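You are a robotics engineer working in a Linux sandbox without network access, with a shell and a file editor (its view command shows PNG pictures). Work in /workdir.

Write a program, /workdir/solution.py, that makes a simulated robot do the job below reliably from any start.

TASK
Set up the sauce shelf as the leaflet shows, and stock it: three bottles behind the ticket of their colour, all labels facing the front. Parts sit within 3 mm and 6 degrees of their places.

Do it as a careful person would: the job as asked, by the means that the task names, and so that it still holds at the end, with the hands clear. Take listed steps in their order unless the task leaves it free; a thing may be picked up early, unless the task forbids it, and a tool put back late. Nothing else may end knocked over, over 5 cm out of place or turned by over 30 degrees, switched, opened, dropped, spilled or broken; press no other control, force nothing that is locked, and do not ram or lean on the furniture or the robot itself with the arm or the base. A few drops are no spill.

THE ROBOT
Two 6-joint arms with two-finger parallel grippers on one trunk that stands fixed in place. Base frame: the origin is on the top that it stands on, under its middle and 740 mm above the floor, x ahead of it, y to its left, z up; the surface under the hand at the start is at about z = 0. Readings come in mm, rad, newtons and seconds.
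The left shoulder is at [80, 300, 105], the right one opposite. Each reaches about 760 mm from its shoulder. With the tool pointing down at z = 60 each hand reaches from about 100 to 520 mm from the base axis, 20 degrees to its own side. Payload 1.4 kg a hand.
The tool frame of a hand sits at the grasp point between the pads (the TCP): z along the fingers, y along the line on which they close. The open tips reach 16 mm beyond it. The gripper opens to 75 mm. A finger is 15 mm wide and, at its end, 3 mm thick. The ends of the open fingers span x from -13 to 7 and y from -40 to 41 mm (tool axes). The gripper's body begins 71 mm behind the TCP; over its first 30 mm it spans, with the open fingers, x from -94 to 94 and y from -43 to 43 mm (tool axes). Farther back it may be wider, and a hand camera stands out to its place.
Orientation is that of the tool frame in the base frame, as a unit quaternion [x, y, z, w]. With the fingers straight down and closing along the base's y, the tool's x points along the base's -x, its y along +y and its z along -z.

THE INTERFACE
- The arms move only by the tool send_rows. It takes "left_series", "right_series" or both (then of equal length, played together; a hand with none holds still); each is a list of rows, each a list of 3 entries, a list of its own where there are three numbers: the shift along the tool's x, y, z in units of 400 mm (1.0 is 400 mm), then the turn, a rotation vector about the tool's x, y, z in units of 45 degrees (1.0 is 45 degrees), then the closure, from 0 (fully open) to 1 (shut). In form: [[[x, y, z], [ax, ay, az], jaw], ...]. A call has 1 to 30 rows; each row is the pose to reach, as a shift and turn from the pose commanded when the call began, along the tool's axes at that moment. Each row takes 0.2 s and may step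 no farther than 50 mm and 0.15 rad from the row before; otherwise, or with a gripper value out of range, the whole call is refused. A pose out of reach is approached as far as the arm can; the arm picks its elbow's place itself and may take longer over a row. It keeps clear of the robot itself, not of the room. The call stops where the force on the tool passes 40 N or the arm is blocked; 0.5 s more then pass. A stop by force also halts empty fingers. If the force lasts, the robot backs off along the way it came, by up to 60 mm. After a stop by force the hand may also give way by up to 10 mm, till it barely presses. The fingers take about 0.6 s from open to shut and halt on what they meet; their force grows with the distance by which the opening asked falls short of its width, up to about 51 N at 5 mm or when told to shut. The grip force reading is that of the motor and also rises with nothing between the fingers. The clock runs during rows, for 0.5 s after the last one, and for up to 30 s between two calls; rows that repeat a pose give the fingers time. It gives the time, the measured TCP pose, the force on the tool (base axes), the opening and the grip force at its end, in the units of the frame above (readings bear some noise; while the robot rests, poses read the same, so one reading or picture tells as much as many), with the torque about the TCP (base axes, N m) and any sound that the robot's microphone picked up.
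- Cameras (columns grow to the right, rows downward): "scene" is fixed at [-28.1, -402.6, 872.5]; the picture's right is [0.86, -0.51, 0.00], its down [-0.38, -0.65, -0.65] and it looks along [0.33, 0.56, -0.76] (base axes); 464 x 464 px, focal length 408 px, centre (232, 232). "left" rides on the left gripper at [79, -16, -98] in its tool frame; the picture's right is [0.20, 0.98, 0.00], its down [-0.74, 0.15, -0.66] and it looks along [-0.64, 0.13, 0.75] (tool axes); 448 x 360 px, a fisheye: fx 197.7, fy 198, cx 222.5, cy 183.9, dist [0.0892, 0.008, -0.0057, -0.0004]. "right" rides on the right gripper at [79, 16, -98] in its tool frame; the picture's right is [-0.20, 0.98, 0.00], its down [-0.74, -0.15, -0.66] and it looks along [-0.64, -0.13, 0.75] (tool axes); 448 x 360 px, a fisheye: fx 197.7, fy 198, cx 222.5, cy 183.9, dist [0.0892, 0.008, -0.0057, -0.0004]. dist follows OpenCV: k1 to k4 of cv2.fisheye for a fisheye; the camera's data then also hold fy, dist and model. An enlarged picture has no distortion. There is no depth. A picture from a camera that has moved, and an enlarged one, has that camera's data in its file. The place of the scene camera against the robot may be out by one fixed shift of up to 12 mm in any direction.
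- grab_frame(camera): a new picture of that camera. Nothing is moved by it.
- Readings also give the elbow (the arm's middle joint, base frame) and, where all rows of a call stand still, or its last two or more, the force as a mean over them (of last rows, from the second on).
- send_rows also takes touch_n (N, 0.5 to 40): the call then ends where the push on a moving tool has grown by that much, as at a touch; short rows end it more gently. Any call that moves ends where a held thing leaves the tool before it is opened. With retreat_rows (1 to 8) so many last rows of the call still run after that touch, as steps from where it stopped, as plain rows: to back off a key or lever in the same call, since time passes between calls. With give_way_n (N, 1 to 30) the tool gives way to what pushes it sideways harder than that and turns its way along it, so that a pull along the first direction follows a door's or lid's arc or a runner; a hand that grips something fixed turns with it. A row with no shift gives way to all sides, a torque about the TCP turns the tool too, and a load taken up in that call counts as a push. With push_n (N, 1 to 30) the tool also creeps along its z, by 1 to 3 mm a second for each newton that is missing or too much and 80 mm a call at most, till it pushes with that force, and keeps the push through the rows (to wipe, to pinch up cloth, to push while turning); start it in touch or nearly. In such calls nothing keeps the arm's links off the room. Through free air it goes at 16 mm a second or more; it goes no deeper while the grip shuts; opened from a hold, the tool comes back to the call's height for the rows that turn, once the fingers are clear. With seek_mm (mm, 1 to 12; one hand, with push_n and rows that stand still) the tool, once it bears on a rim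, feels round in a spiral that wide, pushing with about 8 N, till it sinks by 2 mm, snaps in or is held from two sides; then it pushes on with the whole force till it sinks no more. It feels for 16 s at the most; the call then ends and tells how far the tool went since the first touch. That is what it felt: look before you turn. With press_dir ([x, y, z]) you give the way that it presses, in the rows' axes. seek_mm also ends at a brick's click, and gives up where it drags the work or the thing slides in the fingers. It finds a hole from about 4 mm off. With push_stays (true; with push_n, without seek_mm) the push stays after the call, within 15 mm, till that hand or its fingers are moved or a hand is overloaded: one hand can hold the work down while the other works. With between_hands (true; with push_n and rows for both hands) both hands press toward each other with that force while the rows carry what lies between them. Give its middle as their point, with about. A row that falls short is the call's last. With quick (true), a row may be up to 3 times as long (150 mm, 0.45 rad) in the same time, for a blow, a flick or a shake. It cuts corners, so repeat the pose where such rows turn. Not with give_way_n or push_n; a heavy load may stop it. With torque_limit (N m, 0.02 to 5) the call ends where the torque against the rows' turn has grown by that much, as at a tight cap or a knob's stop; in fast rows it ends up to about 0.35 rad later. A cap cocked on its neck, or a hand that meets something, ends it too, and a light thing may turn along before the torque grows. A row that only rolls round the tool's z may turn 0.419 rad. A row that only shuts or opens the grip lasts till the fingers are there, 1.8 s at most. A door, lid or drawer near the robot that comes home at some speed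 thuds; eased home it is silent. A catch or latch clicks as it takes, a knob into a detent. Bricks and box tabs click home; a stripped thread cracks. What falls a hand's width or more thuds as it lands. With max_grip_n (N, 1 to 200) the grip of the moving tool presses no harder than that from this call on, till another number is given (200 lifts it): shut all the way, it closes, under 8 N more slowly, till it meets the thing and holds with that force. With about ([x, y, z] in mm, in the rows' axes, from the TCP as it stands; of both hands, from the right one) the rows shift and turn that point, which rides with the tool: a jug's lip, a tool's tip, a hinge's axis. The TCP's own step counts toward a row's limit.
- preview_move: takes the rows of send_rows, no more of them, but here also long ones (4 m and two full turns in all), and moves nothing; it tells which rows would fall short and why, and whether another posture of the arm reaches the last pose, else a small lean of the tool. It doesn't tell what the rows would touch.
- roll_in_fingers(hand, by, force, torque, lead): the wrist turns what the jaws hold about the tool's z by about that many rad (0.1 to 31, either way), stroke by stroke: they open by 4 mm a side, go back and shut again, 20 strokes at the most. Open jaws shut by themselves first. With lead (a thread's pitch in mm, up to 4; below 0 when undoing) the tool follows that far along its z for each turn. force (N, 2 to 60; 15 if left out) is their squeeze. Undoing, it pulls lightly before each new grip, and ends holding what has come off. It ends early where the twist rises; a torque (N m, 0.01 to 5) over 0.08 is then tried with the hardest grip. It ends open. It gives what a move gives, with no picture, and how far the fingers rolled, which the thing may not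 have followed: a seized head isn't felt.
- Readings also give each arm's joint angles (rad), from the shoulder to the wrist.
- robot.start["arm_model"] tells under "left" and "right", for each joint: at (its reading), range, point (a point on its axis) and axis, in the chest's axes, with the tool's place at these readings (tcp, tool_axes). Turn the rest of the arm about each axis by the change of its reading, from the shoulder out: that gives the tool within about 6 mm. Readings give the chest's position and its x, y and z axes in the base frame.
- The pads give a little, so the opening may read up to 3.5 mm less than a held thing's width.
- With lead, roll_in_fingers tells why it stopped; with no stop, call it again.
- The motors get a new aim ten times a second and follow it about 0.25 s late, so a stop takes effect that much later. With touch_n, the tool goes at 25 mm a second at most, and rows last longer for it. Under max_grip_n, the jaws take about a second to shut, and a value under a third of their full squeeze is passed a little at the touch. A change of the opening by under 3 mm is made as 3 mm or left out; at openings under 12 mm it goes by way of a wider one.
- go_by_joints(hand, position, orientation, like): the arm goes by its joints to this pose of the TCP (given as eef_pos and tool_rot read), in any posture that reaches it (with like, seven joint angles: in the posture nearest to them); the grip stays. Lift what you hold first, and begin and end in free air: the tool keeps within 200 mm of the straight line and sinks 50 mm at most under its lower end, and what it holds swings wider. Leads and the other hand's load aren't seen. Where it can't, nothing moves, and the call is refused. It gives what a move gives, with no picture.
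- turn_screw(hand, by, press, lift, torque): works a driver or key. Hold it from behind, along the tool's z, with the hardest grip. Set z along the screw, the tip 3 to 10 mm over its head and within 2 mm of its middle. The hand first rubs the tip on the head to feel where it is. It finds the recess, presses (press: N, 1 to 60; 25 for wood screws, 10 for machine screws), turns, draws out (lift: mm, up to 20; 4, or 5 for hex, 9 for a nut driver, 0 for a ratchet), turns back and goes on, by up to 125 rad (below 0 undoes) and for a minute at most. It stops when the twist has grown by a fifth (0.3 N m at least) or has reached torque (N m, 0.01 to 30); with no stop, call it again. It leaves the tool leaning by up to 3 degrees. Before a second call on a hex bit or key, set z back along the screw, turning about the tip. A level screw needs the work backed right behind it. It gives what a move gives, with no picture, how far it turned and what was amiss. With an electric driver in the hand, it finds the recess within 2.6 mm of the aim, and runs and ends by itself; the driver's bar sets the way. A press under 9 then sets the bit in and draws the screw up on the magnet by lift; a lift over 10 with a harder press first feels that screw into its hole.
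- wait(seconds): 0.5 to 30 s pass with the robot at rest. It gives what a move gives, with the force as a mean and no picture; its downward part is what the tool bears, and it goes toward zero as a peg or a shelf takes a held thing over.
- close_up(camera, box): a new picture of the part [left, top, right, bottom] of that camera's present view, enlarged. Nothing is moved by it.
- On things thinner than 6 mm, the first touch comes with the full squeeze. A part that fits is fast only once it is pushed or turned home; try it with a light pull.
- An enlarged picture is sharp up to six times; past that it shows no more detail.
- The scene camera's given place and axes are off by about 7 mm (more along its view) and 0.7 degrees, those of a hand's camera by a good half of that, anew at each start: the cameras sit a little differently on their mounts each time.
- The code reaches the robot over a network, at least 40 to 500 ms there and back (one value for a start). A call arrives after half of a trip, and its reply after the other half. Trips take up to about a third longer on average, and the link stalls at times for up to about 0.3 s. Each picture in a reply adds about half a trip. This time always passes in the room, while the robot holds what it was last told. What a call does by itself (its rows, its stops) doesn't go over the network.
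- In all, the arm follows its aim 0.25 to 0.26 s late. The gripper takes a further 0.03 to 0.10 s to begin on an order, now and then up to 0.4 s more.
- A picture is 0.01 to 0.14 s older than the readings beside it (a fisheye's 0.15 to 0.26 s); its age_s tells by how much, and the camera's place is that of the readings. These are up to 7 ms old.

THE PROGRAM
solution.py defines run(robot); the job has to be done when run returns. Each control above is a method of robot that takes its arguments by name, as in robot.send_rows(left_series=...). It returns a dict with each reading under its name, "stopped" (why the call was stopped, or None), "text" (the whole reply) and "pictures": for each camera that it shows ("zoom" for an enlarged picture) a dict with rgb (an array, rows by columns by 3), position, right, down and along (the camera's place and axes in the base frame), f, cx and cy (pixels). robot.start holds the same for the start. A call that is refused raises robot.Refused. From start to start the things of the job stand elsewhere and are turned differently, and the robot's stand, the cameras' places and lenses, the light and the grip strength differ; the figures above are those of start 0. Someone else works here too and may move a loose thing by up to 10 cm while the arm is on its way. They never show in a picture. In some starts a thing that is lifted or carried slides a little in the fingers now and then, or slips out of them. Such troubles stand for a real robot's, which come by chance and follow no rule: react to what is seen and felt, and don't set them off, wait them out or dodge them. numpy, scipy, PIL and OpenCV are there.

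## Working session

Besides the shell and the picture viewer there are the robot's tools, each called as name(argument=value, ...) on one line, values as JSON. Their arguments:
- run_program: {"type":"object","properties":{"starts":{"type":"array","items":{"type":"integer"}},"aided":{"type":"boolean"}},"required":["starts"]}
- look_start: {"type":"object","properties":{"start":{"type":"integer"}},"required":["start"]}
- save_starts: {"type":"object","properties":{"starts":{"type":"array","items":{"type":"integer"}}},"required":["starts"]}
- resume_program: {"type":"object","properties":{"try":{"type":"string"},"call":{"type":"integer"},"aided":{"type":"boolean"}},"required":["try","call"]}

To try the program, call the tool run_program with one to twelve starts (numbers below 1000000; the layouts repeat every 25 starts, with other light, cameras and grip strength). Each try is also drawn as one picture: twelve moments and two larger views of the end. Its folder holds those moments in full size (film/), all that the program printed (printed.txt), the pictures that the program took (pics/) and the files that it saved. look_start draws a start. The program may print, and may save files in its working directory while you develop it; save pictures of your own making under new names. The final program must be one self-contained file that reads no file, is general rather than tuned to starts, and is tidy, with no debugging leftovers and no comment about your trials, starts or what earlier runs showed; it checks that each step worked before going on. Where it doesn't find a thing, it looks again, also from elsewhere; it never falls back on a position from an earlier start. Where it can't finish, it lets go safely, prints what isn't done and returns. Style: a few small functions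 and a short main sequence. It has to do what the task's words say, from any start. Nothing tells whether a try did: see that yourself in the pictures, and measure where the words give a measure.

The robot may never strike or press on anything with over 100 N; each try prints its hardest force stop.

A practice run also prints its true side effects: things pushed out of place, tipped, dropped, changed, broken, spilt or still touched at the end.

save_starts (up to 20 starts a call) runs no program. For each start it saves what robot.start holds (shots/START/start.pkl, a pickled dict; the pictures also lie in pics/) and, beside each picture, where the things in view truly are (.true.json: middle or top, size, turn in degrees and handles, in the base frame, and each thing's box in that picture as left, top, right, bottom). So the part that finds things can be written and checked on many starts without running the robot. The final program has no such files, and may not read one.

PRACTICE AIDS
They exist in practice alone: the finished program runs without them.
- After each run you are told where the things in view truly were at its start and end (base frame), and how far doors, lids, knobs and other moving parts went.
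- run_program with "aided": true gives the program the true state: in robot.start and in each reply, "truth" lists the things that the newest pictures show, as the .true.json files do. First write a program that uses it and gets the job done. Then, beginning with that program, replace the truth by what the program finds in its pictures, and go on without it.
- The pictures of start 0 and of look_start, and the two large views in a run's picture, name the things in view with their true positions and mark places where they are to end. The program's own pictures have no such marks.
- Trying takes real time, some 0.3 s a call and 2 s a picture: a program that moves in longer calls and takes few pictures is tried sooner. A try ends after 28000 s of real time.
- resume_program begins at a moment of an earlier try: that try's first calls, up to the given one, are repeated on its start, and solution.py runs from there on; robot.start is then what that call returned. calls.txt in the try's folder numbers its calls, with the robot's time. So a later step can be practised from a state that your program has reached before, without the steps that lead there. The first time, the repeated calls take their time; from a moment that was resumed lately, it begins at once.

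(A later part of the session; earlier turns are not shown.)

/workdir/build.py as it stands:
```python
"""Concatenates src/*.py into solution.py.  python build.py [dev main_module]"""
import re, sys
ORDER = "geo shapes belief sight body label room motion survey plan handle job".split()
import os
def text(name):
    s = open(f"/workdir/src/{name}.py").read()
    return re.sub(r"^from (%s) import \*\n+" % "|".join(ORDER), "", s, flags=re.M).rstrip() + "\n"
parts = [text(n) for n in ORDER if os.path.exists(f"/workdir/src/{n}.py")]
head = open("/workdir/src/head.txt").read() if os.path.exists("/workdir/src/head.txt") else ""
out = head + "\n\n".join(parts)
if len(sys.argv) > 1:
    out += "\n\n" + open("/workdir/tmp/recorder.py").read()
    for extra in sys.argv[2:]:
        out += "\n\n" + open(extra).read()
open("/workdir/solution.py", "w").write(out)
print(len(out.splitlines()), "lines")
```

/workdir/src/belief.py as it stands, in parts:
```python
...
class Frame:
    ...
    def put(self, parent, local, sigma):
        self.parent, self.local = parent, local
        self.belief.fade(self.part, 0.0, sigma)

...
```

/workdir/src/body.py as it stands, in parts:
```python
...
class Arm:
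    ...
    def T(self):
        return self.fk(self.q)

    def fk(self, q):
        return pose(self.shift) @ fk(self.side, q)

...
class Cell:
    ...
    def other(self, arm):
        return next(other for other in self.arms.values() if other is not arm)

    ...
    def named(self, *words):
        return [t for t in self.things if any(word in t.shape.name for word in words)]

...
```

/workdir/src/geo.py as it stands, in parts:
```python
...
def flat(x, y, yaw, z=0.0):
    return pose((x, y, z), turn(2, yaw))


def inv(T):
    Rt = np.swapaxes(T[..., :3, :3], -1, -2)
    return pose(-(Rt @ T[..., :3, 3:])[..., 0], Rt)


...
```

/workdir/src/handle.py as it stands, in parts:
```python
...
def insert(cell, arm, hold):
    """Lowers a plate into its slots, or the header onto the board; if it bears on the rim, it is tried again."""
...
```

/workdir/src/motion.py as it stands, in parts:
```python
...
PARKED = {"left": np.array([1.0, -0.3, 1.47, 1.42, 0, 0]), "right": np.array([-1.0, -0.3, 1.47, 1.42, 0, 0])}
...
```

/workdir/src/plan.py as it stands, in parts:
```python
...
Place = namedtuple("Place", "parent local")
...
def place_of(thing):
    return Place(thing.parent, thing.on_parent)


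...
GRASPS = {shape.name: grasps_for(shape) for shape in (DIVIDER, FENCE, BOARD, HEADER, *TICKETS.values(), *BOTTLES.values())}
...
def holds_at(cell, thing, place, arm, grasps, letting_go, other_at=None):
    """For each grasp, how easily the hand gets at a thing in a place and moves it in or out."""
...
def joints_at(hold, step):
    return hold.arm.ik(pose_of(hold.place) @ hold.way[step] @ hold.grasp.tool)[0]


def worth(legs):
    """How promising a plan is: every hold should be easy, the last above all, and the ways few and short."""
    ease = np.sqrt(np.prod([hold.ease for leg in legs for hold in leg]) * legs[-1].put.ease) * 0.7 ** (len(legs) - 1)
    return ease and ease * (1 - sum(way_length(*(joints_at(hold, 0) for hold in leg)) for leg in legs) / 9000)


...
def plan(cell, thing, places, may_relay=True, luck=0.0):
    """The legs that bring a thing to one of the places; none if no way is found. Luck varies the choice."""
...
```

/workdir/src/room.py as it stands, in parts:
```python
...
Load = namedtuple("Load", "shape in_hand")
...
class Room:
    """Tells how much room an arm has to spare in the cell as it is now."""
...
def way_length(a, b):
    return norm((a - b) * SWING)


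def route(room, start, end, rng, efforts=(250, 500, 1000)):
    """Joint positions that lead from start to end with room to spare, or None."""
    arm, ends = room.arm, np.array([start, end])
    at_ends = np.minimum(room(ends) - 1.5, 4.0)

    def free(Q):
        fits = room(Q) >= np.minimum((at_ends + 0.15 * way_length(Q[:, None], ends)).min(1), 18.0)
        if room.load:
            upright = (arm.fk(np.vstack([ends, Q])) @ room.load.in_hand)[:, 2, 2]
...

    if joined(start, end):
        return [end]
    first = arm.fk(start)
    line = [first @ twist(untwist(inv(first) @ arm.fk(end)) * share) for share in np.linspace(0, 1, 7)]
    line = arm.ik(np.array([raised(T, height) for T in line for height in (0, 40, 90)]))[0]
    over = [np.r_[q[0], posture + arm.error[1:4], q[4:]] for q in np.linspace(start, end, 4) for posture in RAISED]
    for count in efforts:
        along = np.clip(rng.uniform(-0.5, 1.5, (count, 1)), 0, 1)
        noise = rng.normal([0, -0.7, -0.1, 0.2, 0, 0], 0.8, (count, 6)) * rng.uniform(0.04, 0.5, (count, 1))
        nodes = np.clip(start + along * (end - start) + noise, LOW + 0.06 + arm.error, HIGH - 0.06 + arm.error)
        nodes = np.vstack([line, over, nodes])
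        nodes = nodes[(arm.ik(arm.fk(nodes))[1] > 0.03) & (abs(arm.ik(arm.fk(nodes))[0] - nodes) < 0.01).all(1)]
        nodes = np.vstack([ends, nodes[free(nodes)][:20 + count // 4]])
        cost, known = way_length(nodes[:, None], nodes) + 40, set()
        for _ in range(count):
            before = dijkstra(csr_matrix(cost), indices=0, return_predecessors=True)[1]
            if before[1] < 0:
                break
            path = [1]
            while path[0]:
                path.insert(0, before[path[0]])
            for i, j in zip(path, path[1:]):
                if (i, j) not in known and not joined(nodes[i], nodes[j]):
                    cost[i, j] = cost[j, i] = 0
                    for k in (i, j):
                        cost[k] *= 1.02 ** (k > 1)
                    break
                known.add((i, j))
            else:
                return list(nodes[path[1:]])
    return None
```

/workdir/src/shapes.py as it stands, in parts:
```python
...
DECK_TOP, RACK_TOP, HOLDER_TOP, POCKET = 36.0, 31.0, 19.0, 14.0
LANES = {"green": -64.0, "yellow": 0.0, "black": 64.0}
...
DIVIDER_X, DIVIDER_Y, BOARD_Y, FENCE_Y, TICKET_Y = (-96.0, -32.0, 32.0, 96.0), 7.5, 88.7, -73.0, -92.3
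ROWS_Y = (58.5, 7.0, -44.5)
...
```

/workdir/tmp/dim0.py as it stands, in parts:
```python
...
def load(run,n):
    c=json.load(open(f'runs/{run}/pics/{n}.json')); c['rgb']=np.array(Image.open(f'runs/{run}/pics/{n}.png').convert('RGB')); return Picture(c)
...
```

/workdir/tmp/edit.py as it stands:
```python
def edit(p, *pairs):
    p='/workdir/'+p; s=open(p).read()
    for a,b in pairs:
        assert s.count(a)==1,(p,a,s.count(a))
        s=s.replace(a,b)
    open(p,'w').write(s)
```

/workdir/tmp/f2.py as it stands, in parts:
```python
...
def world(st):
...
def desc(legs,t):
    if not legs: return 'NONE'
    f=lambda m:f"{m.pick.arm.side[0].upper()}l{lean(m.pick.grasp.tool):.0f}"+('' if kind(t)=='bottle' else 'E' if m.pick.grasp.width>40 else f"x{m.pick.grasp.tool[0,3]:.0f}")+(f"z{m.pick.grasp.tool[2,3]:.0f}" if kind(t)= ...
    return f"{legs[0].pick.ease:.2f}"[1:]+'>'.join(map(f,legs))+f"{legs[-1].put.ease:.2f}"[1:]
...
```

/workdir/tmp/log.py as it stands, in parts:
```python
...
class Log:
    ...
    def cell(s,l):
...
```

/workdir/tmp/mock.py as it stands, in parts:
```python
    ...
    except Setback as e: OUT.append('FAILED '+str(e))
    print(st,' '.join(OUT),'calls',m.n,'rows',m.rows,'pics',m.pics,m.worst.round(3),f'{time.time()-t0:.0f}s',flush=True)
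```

```bash
cd /workdir/tmp; cat > z1.py <<'E'
from f2 import *
for st in (3,11):
    c=world(st); print(st,[(b.shape.name,b.T[:2,3].round().tolist()) for b in c.named('black bottle')], len(c.named('bottle')))
E
python z1.py; grep -h "^3 " m_all.txt all.txt m2.txt 2>/dev/null | tail -n 2
```

```text
3 [('black bottle', [461.0, 29.0]), ('black bottle', [374.0, -76.0]), ('black bottle', [203.0, 206.0])] 9
11 [('black bottle', [470.0, -180.0])] 7
3 [  62.9  208.3 1137.1] [ 0.1622  0.0241 -0.9865] 362.3 (464, 464, 3)
```

```bash
cd /workdir/tmp; cat > z2.py <<'E'
from f2 import *
st=int(sys.argv[1]); c=world(st); d=c.deck; Z=np.zeros(6)
print('deck',xyy(d.T).round(),'rack',xyy(c.rack.T).round(),'holder',xyy(c.holder.T).round())
for t,x in zip(c.named('divider'),DIVIDER_X): t.put(d,flat(x,DIVIDER_Y,np.pi/2,DECK_TOP),Z)
b,=c.named('board'); b.put(d,flat(0,BOARD_Y,0,DECK_TOP),Z); c.named('header')[0].put(b,flat(0,0,0,150-POCKET),Z); c.named('fence')[0].put(d,flat(0,FENCE_Y,0,DECK_TOP),Z)
for n,x in LANES.items(): c.named(n+' ticket')[0].put(d,flat(x,TICKET_Y,0,DECK_TOP),Z)
for t in c.named('bottle'):
    print(t.shape.name,xyy(t.T).round(),[ (a.side[0],round(max(h.ease for h in holds_at(c,t,place_of(t),a,GRASPS[t.shape.name],False)),2)) for a in c.arms.values()])
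B={n:c.named(n+' bottle') for n in LANES}
for y in ROWS_Y:
    for n,x in LANES.items():
        t=B[n].pop(); P=Place(d,flat(x,y,0,DECK_TOP))
        print(n,y,[ (a.side[0],round(max(h.ease for h in holds_at(c,t,P,a,GRASPS[t.shape.name],True)),2)) for a in c.arms.values()]); t.put(*P,Z)
E
python z2.py 3
```

```text
deck [ 376.  270. -175.] rack [227. 574.  29.] holder [222. -13.  87.]
green bottle [305.  25. -55.] [('l', np.float64(0.98)), ('r', np.float64(0.98))]
green bottle [ 387.  107. -140.] [('l', np.float64(0.98)), ('r', np.float64(0.92))]
green bottle [462. -76. -80.] [('l', np.float64(0.84)), ('r', np.float64(0.97))]
yellow bottle [297. -57. -99.] [('l', np.float64(0.98)), ('r', np.float64(0.98))]
yellow bottle [387.  25. -30.] [('l', np.float64(0.98)), ('r', np.float64(0.97))]
yellow bottle [ 469.  107. -160.] [('l', np.float64(0.97)), ('r', np.float64(0.87))]
black bottle [461.  29. -88.] [('l', np.float64(0.95)), ('r', np.float64(0.86))]
black bottle [374. -76. -18.] [('l', np.float64(0.95)), ('r', np.float64(0.98))]
black bottle [ 203.  206. -147.] [('l', np.float64(0.88)), ('r', np.float64(0.93))]
green 58.5 [('l', np.float64(0.88)), ('r', 0.0)]
yellow 58.5 [('l', np.float64(0.92)), ('r', 0.0)]
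black 58.5 [('l', np.float64(0.77)), ('r', 0.0)]
green 7.0 [('l', np.float64(0.98)), ('r', 0.0)]
yellow 7.0 [('l', np.float64(0.98)), ('r', 0.0)]
black 7.0 [('l', np.float64(0.98)), ('r', 0.0)]
green -44.5 [('l', np.float64(0.59)), ('r', 0.0)]
yellow -44.5 [('l', np.float64(0.59)), ('r', 0.0)]
black -44.5 [('l', np.float64(0.59)), ('r', 0.0)]
```

View /workdir/shots/3/pics/000_scene.png

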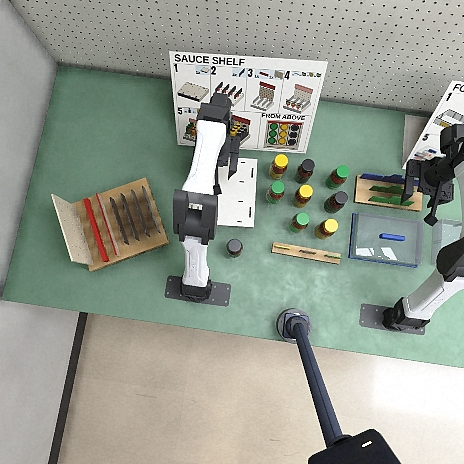

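```bash
cd /workdir/tmp; cat > z3.py <<'E'
from f2 import *
import plan as P
st=int(sys.argv[1]); c=world(st); d=c.deck; Z=np.zeros(6)
for t,x in zip(c.named('divider'),DIVIDER_X): t.put(d,flat(x,DIVIDER_Y,np.pi/2,DECK_TOP),Z)
b,=c.named('board'); b.put(d,flat(0,BOARD_Y,0,DECK_TOP),Z); c.named('header')[0].put(b,flat(0,0,0,150-POCKET),Z); c.named('fence')[0].put(d,flat(0,FENCE_Y,0,DECK_TOP),Z)
for n,x in LANES.items(): c.named(n+' ticket')[0].put(d,flat(x,TICKET_Y,0,DECK_TOP),Z)
for n in ('green','yellow'):
    for t,y in zip(c.named(n+' bottle'),ROWS_Y): t.put(d,flat(LANES[n],y,0,DECK_TOP),Z)
B=c.named('black bottle'); homes=[t.T for t in B]
_r=P.relays
def relays(*a):
    r=_r(*a); print('   relays',len(a[2]),len(a[3]),len(r),np.round(sorted([worth(l) for l in r],reverse=True)[:6],2)); return r
P.relays=relays
_h=P.has_route
def has_route(*a):
    r=_h(*a); print('   route',r); return r
P.has_route=has_route
for k in range(3):
    for t,y in zip([t for t in B if t is not B[k]],ROWS_Y): t.put(d,flat(64,y,0,DECK_TOP),Z)
    B[k].put(None,homes[k],Z)
    for i in range(2): print(xyy(homes[k]).round(),desc(plan(c,B[k],[Place(d,flat(64,ROWS_Y[2],0,DECK_TOP))]),B[k]))
E
python z3.py 3
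```

```text
   route False
   route False
   route False
   route False
   route False
   relays 159 100 4 [0.33 0.33 0.32 0.32]
   route True
   route False
   route True
   route False
   route True
   route True
[461.  29. -88.] .93Ll45>Ll40.57
   route False
   route True
   relays 159 100 4 [0.34 0.33 0.33 0.32]
   route True
   route False
   route True
   route False
   route True
   route False
   route True
   route False
[461.  29. -88.] .60Ll40.40
   relays 266 100 4 [0.34 0.32 0.32 0.32]
   route True
   route True
[374. -76. -18.] .97Rl35>Ll40.56
   relays 266 100 6 [0.36 0.35 0.34 0.34 0.26 0.13]
   route True
   route False
   route True
   route False
   route True
   route False
   route True
   route False
[374. -76. -18.] NONE
   route True
[ 203.  206. -147.] .89Ll30.59
   route True
[ 203.  206. -147.] .89Ll30.59
```

```bash
cd /workdir/tmp; cat > z4.py <<'E'
exec(open('z3.py').read().split("_h=P.has_route")[0])
def has_route(cell,thing,leg):
    arm, grasp = leg.pick.arm, leg.pick.grasp
    room = Room(cell, arm, grasp.width, Load(thing.shape, inv(grasp.tool)), [thing], PARKED[cell.other(arm).side])
    a,b=(joints_at(hold, 0) for hold in leg); o=[]
    for e in (250,250,500,1000,2000):
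        t0=time.time(); p=route(room,a,b,cell.rng,(e,)); o.append((p and len(p),round(time.time()-t0,1)))
    print('   route',arm.side,a.round(2),b.round(2),room(np.array([a,b])).round(1),o)
    if p and len(p)>1:
        for q in p: print('        ',q.round(2),arm.fk(q)[:3,3].round(), (arm.fk(q)@room.load.in_hand)[2,2].round(2))
    return o[0][0]
P.has_route=has_route
for k in (1,):
    for t,y in zip([t for t in B if t is not B[k]],ROWS_Y): t.put(d,flat(64,y,0,DECK_TOP),Z)
    B[k].put(None,homes[k],Z)
    for i in range(2): print(xyy(homes[k]).round(),desc(plan(c,B[k],[Place(d,flat(64,ROWS_Y[2],0,DECK_TOP))]),B[k]))
E
python z4.py 3
```

```text
   relays 266 100 4 [0.35 0.34 0.33 0.33]
   route right [ 0.81  0.28  1.02  1.49 -0.62 -1.01] [0.69 0.1  1.26 1.29 0.52 0.75] [25. 25.] [(1, 0.0), (1, 0.0), (1, 0.0), (1, 0.0), (1, 0.0)]
   route left [-0.97  0.35  0.89  1.38  0.05  0.09] [-0.04 -0.31  1.72  1.37  0.37  0.75] [25.  11.4] [(None, 1.3), (None, 1.2), (3, 2.5), (3, 5.7), (3, 10.0)]
         [-0.43 -0.16  1.01  1.35  0.15  0.48] [348. 184. 394.] 0.88
         [-0.03 -0.4   1.54  1.5   0.44  0.75] [282. 339. 276.] 0.99
         [-0.04 -0.31  1.72  1.37  0.37  0.75] [308. 324. 216.] 1.0
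   route right [ 0.67  0.22  1.08  1.34 -0.14 -0.25] [0.79 0.37 0.88 1.41 0.21 0.38] [25. 25.] [(1, 0.0), (1, 0.0), (1, 0.0), (1, 0.0), (1, 0.0)]
   route left [-0.7   0.36  0.9   1.48 -0.59 -0.93] [-0.19 -0.34  1.77  1.38  0.63  1.04] [25.  11.4] [(None, 1.3), (None, 1.2), (None, 2.6), (3, 3.8), (3, 15.1)]
         [-0.76 -0.02  0.89  1.19  0.05 -0.47] [356.  75. 420.] 0.86
         [-0.43 -0.4   1.59  1.28  0.85  0.23] [318. 321. 313.] 0.87
         [-0.19 -0.34  1.77  1.38  0.63  1.04] [308. 324. 216.] 1.0
   route right [ 0.81  0.28  1.02  1.49 -0.62 -1.01] [0.72 0.05 1.35 1.07 0.21 0.25] [25. 25.] [(1, 0.0), (1, 0.0), (1, 0.0), (1, 0.0), (1, 0.0)]
   route left [-0.84  0.23  1.12  1.13 -0.24 -0.3 ] [-0.19 -0.34  1.77  1.38  0.63  1.04] [25.  11.4] [(None, 1.3), (None, 1.3), (None, 2.7), (3, 4.0), (3, 15.3)]
         [-0.51 -0.06  0.99  1.11  0.43  0.38] [415. 175. 414.] 0.89
         [-0.13 -0.43  1.55  1.4   0.69  0.88] [300. 353. 300.] 0.98
         [-0.19 -0.34  1.77  1.38  0.63  1.04] [308. 324. 216.] 1.0
   route right [ 0.74  0.23  1.52  1.11 -0.45 -0.99] [0.57 0.14 1.16 1.44 0.34 0.67] [14. 25.] [(2, 0.1), (2, 0.1), (2, 0.1), (2, 0.2), (2, 0.3)]
         [0.68 0.18 1.28 1.31 0.1  0.07] [335. -68. 212.] 0.99
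         [0.57 0.14 1.16 1.44 0.34 0.67] [340. -90. 254.] 1.0
   route left [-0.97  0.47  1.21  0.95 -0.08 -0.15] [-0.04 -0.31  1.72  1.37  0.37  0.75] [14.  11.4] [(None, 1.6), (None, 1.4), (None, 3.0), (3, 6.3), (None, 24.9)]
[374. -76. -18.] NONE
   relays 266 100 4 [0.35 0.34 0.34 0.33]
   route right [ 0.75  0.35  1.36  1.34 -0.52 -1.39] [ 0.92  0.25  1.05  1.33 -0.11 -0.19] [14. 25.] [(1, 0.0), (1, 0.0), (1, 0.0), (1, 0.0), (1, 0.0)]
   route left [-0.86  0.15  1.18  1.23 -0.2  -0.3 ] [-0.13 -0.31  1.72  1.41  0.53  1.  ] [25.  11.4] [(None, 1.1), (None, 1.1), (3, 2.3), (3, 4.8), (3, 15.8)]
         [-0.45 -0.29  1.19  1.24 -0.08 -0.47] [335. 185. 391.] 0.88
         [-0.21 -0.44  1.45  1.54  0.25 -0.31] [264. 316. 302.] 0.93
         [-0.13 -0.31  1.72  1.41  0.53  1.  ] [308. 324. 216.] 1.0
   route right [ 0.77  0.12  1.25  1.21 -0.44 -0.6 ] [ 0.61 -0.17  1.53  1.24  0.47  0.65] [25. 25.] [(1, 0.0), (1, 0.0), (1, 0.0), (1, 0.0), (1, 0.0)]
   route left [-1.08  0.41  0.84  1.29 -0.08 -0.12] [-0.13 -0.31  1.72  1.41  0.53  1.  ] [25.  11.4] [(None, 1.8), (None, 1.9), (3, 2.4), (3, 3.6), (3, 14.3)]
         [-0.27 -0.36  1.2   1.23  0.41  0.46] [339. 279. 406.] 0.86
         [-0.23 -0.56  1.51  1.44  0.53  0.58] [263. 323. 321.] 0.96
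         [-0.13 -0.31  1.72  1.41  0.53  1.  ] [308. 324. 216.] 1.0
   route right [ 0.79  0.19  1.16  1.33 -0.54 -0.8 ] [0.56 0.13 1.25 1.18 0.41 0.54] [25. 25.] [(1, 0.0), (1, 0.0), (1, 0.0), (1, 0.0), (1, 0.0)]
   route left [-0.86  0.45  1.23  0.97 -0.18 -0.32] [-0.07 -0.27  1.68  1.44  0.44  0.95] [14.  11.4] [(None, 1.5), (None, 1.6), (None, 3.2), (3, 6.2), (3, 18.1)]
         [-0.3  -0.12  1.18  0.85 -0.12 -0.1 ] [440. 170. 415.] 0.75
         [ 0.02 -0.44  1.37  1.4   0.5   0.49] [285. 367. 348.] 0.92
         [-0.07 -0.27  1.68  1.44  0.44  0.95] [308. 324. 216.] 1.0
   route right [ 0.77  0.12  1.25  1.21 -0.44 -0.6 ] [0.57 0.1  1.29 1.14 0.35 0.45] [25. 25.] [(1, 0.0), (1, 0.0), (1, 0.0), (1, 0.0), (1, 0.0)]
   route left [-0.79  0.57  0.61  1.39 -0.42 -0.57] [-0.19 -0.34  1.77  1.38  0.63  1.04] [25.  11.4] [(None, 1.0), (3, 0.9), (3, 1.8), (3, 4.0), (3, 13.2)]
         [-0.41 -0.18  0.95  1.5   0.22  0.24] [322. 224. 391.] 0.98
         [-0.18 -0.48  1.54  1.53  0.61  1.01] [272. 332. 295.] 0.98
         [-0.19 -0.34  1.77  1.38  0.63  1.04] [308. 324. 216.] 1.0
[374. -76. -18.] NONE
```

```bash
cd /workdir/tmp; cat > z4.py <<'E'
exec(open('z3.py').read().split("_h=P.has_route")[0])
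import room as RM
R0=RM.RAISED
SETS=[R0,R0+((-0.25,0.9,1.48),(-0.45,1.5,1.48)),R0+((-0.25,0.9,1.48),(-0.45,1.5,1.48),(-0.45,1.15,1.48))]
def has_route(cell,thing,leg):
    arm, grasp = leg.pick.arm, leg.pick.grasp
    room = Room(cell, arm, grasp.width, Load(thing.shape, inv(grasp.tool)), [thing], PARKED[cell.other(arm).side])
    a,b=(joints_at(hold, 0) for hold in leg); o=[]
    if arm.side=='right': return True
    for S in SETS:
        RM.RAISED=S
        t0=time.time(); p=route(room,a,b,cell.rng,(250,)); o.append((p and len(p),round(time.time()-t0,1)))
    print('   route',arm.side,a.round(2),b.round(2),room(np.array([a,b])).round(1),o)
    return False
P.has_route=has_route
for k in (1,0):
    for t,y in zip([t for t in B if t is not B[k]],ROWS_Y): t.put(d,flat(64,y,0,DECK_TOP),Z)
    B[k].put(None,homes[k],Z)
    for i in range(2): print(xyy(homes[k]).round(),desc(plan(c,B[k],[Place(d,flat(64,ROWS_Y[2],0,DECK_TOP))]),B[k]))
E
python z4.py 3; grep -n "LOW\b\|HIGH\b" ../src/geo.py | head
```

```text
   relays 266 100 4 [0.35 0.34 0.33 0.33]
   route left [-0.97  0.35  0.89  1.38  0.05  0.09] [-0.04 -0.31  1.72  1.37  0.37  0.75] [25.  11.4] [(None, 0.9), (None, 0.8), (3, 1.0)]
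   route left [-0.7   0.36  0.9   1.48 -0.59 -0.93] [-0.19 -0.34  1.77  1.38  0.63  1.04] [25.  11.4] [(None, 1.1), (None, 0.9), (None, 1.0)]
   route left [-0.84  0.23  1.12  1.13 -0.24 -0.3 ] [-0.19 -0.34  1.77  1.38  0.63  1.04] [25.  11.4] [(None, 1.2), (3, 1.0), (None, 1.2)]
   route left [-0.97  0.47  1.21  0.95 -0.08 -0.15] [-0.04 -0.31  1.72  1.37  0.37  0.75] [14.  11.4] [(None, 1.4), (None, 1.4), (None, 1.3)]
[374. -76. -18.] NONE
   relays 266 100 4 [0.36 0.35 0.34 0.33]
   route left [-0.81  0.35  0.88  1.42 -0.2  -0.36] [-0.07 -0.27  1.68  1.44  0.44  0.95] [25.  11.4] [(None, 1.0), (None, 1.1), (None, 1.0)]
   route left [-0.91  0.31  1.01  1.21 -0.36 -0.46] [-0.19 -0.34  1.77  1.38  0.63  1.04] [25.  11.4] [(None, 0.9), (None, 1.0), (None, 1.1)]
   route left [-0.85  0.42  0.85  1.28 -0.39 -0.52] [-0.19 -0.34  1.77  1.38  0.63  1.04] [25.  11.4] [(None, 1.2), (None, 1.3), (None, 1.3)]
   route left [-0.99  0.43  1.26  0.98 -0.24 -0.44] [-0.07 -0.27  1.68  1.44  0.44  0.95] [14.  11.4] [(None, 1.6), (None, 1.5), (None, 1.5)]
[374. -76. -18.] NONE
   route left [-0.83  0.62  1.04  1.26  0.85  1.28] [ 0.28 -0.37  1.8   1.36 -0.62 -1.18] [14.  10.7] [(None, 1.6), (None, 1.6), (None, 1.2)]
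   route left [-0.77  0.68  0.88  1.38  0.67  1.26] [ 0.42 -0.24  1.69  1.54 -0.68 -1.33] [14.  11.4] [(None, 1.2), (3, 1.0), (3, 1.1)]
   route left [-0.88  0.59  1.17  1.15  1.03  1.3 ] [ 0.42 -0.4   1.88  1.36 -0.83 -1.31] [14.  10.7] [(3, 1.1), (None, 1.4), (2, 0.8)]
   route left [-0.8   0.65  0.96  1.32  0.76  1.27] [ 0.2  -0.35  1.77  1.38 -0.51 -1.12] [14.  10.7] [(None, 1.2), (None, 1.2), (None, 1.4)]
   route left [-0.73  0.61  0.98  1.25  0.54  1.03] [ 0.09 -0.22  1.63  1.52 -0.37 -1.21] [14.  10.7] [(None, 1.6), (None, 1.5), (None, 1.5)]
   relays 159 100 6 [0.32 0.32 0.3  0.28 0.23 0.23]
   route left [-0.75  0.49  0.77  1.26  0.52  0.61] [-0.58  0.31  1.07  0.99 -0.14 -0.15] [25. 25.] [(1, 0.0), (1, 0.0), (1, 0.0)]
   route left [-0.75  0.49  0.77  1.26  0.52  0.61] [-0.59  0.45  0.86  1.1  -0.32 -0.34] [25. 25.] [(1, 0.0), (1, 0.0), (1, 0.0)]
   route left [-0.6   0.35  0.96  1.14  0.16  0.2 ] [ 0.4  -0.32  1.76  1.41 -0.64 -1.09] [25.  11.4] [(None, 1.5), (None, 1.4), (None, 1.4)]
   route left [-0.55  0.34  0.99  1.12 -0.04 -0.04] [ 0.4  -0.32  1.76  1.41 -0.64 -1.09] [25.  11.4] [(None, 1.3), (None, 1.3), (3, 1.3)]
[461.  29. -88.] NONE
   route left [-0.83  0.62  1.04  1.26  0.85  1.28] [ 0.28 -0.37  1.8   1.36 -0.62 -1.18] [14.  10.7] [(None, 1.7), (None, 1.7), (None, 1.7)]
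   route left [-0.77  0.68  0.88  1.38  0.67  1.26] [ 0.42 -0.24  1.69  1.54 -0.68 -1.33] [14.  11.4] [(None, 1.3), (None, 2.2), (3, 1.9)]
   route left [-0.88  0.59  1.17  1.15  1.03  1.3 ] [ 0.42 -0.4   1.88  1.36 -0.83 -1.31] [14.  10.7] [(2, 1.7), (None, 1.4), (3, 1.8)]
   route left [-0.8   0.65  0.96  1.32  0.76  1.27] [ 0.2  -0.35  1.77  1.38 -0.51 -1.12] [14.  10.7] [(3, 1.7), (None, 1.8), (None, 1.8)]
   route left [-0.73  0.61  0.98  1.25  0.54  1.03] [ 0.09 -0.22  1.63  1.52 -0.37 -1.21] [14.  10.7] [(None, 1.2), (None, 1.2), (None, 1.2)]
   relays 159 100 4 [0.34 0.32 0.3  0.3 ]
   route left [-0.67  0.47  0.79  1.22  0.23  0.28] [-0.72  0.2   1.17  1.08  0.07  0.08] [25. 25.] [(1, 0.0), (1, 0.0), (1, 0.0)]
   route left [-0.71  0.56  0.63  1.36  0.38  0.5 ] [ 0.4  -0.32  1.76  1.41 -0.64 -1.09] [25.  11.4] [(None, 1.0), (None, 1.0), (None, 1.4)]
   route left [-0.82  0.48  1.28  0.97  0.79  1.02] [-0.6   0.12  1.36  0.84  0.32  0.28] [14. 25.] [(1, 0.0), (1, 0.0), (1, 0.0)]
   route left [-0.66  0.38  1.36  0.81  0.17  0.25] [ 0.34 -0.29  1.71  1.43 -0.55 -1.05] [14.  11.4] [(None, 1.6), (None, 1.6), (3, 1.5)]
[461.  29. -88.] NONE
98:LOW = np.array([-2.58, -1.535, 0.035, -1.535, -1.535, -2.059])
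99:HIGH = np.array([2.58, 2.059, 3.054, 1.535, 1.535, 2.059])
152:    margin = np.minimum(q - LOW, HIGH - q).min(-1)
```

```bash
cd /workdir/tmp; cat > z5.py <<'E'
exec(open('z3.py').read().split("_h=P.has_route")[0])
import room as RM, inspect
PROB=[]
def has_route(cell,thing,leg):
    arm, grasp = leg.pick.arm, leg.pick.grasp
    room = Room(cell, arm, grasp.width, Load(thing.shape, inv(grasp.tool)), [thing], PARKED[cell.other(arm).side])
    a,b=(joints_at(hold, 0) for hold in leg)
    if leg.put.place.parent is None: return True
    PROB.append((room,a,b)); return False
P.has_route=has_route
for k in (1,0):
    for t,y in zip([t for t in B if t is not B[k]],ROWS_Y): t.put(d,flat(64,y,0,DECK_TOP),Z)
    B[k].put(None,homes[k],Z)
    for i in range(1): plan(c,B[k],[Place(d,flat(64,ROWS_Y[2],0,DECK_TOP))])
import inspect as I
src=open('/workdir/src/room.py').read(); src=src[src.index('def route'):]
def variant(name,*subs):
    s=src
    for a,b in subs: assert a in s,a; s=s.replace(a,b)
    g=dict(vars(RM)); exec(s,g); t0=time.time(); rng=np.random.default_rng(1); o=[]
    for room,a,b in PROB:
        p=g['route'](room,a,b,rng,(250,)); o.append(p and int(sum(way_length(x,y) for x,y in zip([a]+p,p))))
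    print(name,sum(x is not None for x in o),len(o),[x for x in o if x],f'{time.time()-t0:.0f}s',flush=True)
variant('base')
variant('infl1.15',('1.02','1.15'))
variant('infl1.4',('1.02','1.4'))
variant('tilt.6',('0.75','0.6'))
MORE=('(count, 1)','(8 * count, 1)'),('(count, 6)','(8 * count, 6)')
variant('more',*MORE)
variant('more+infl',*MORE,('1.02','1.15'))
variant('more+infl+wide',*MORE,('1.02','1.15'),('0.04, 0.5','0.1, 0.7'))
E
python z5.py 3
```

```text
   relays 266 100 4 [0.35 0.34 0.33 0.33]
   relays 159 100 4 [0.33 0.33 0.32 0.3 ]
base 2 13 [698, 696] 15s
infl1.15 12 13 [698, 786, 747, 837, 996, 977, 1093, 885, 805, 862, 794, 696] 10s
infl1.4 13 13 [698, 901, 826, 990, 999, 977, 1093, 1143, 857, 867, 862, 864, 779] 10s
tilt.6 2 13 [698, 696] 17s
more 2 13 [948, 860] 31s
more+infl 13 13 [864, 733, 736, 861, 990, 1144, 948, 860, 952, 838, 853, 829, 841] 23s
more+infl+wide 13 13 [752, 781, 716, 851, 1045, 935, 1055, 1001, 808, 806, 788, 770, 964] 21s
```

```bash
cd /workdir; python - <<'E'
import sys; sys.path.insert(0,'tmp')
from edit import edit
edit('src/room.py',('cost[k] *= 1.02 ** (k > 1)','cost[k] *= 1.2 ** (k > 1)'))
E
python build.py dev; cd tmp; (timeout 560 python mock.py 22 > m0.txt 2>&1 &); timeout 560 python mock.py 3 > m1.txt 2>&1; tail -n 2 m0.txt;  tail -n 2 m1.txt
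```

```text
2382 lines
Setback: no way was found to bring the board to its place
22 D.99Ll10x0.99 D.99Ll10x0.99 D.99Ll10x0.99 D.99Ll10x0.99 FAILED no way was found to bring the board to its place calls 67 rows 350 pics 32 [38.36  0.11] 12s
The shelf is set up and stocked.
3 D.99Ll20x0.99 D.99Ll10x0.99 D.99Ll20x0.99 D.99Ll10x0.99 B.96Ll30x0z120.96 H.94Ll40x0>Rl80x61.63 H.00Rl80x61.63 F.99Ll20x0.99 T.46Ll-10E.46 T.33Ll-10E.46 T.32Ll-10E.41 B.82Ll50.92 B.98Rl30>Ll60.88 B.92Ll50.88 B.92Ll50.67 B.96Ll30.98 B.89Ll30.98 B.95Ll35.71 B.97Rl35>Ll30.59 B.98Ll30.59 B.95Rl40>Ll40.57 B.97Ll35.58 B.95Rl40>Ll20.59 B.89Ll20.59 calls 368 rows 3049 pics 168 [43.12  0.14] 108s
```

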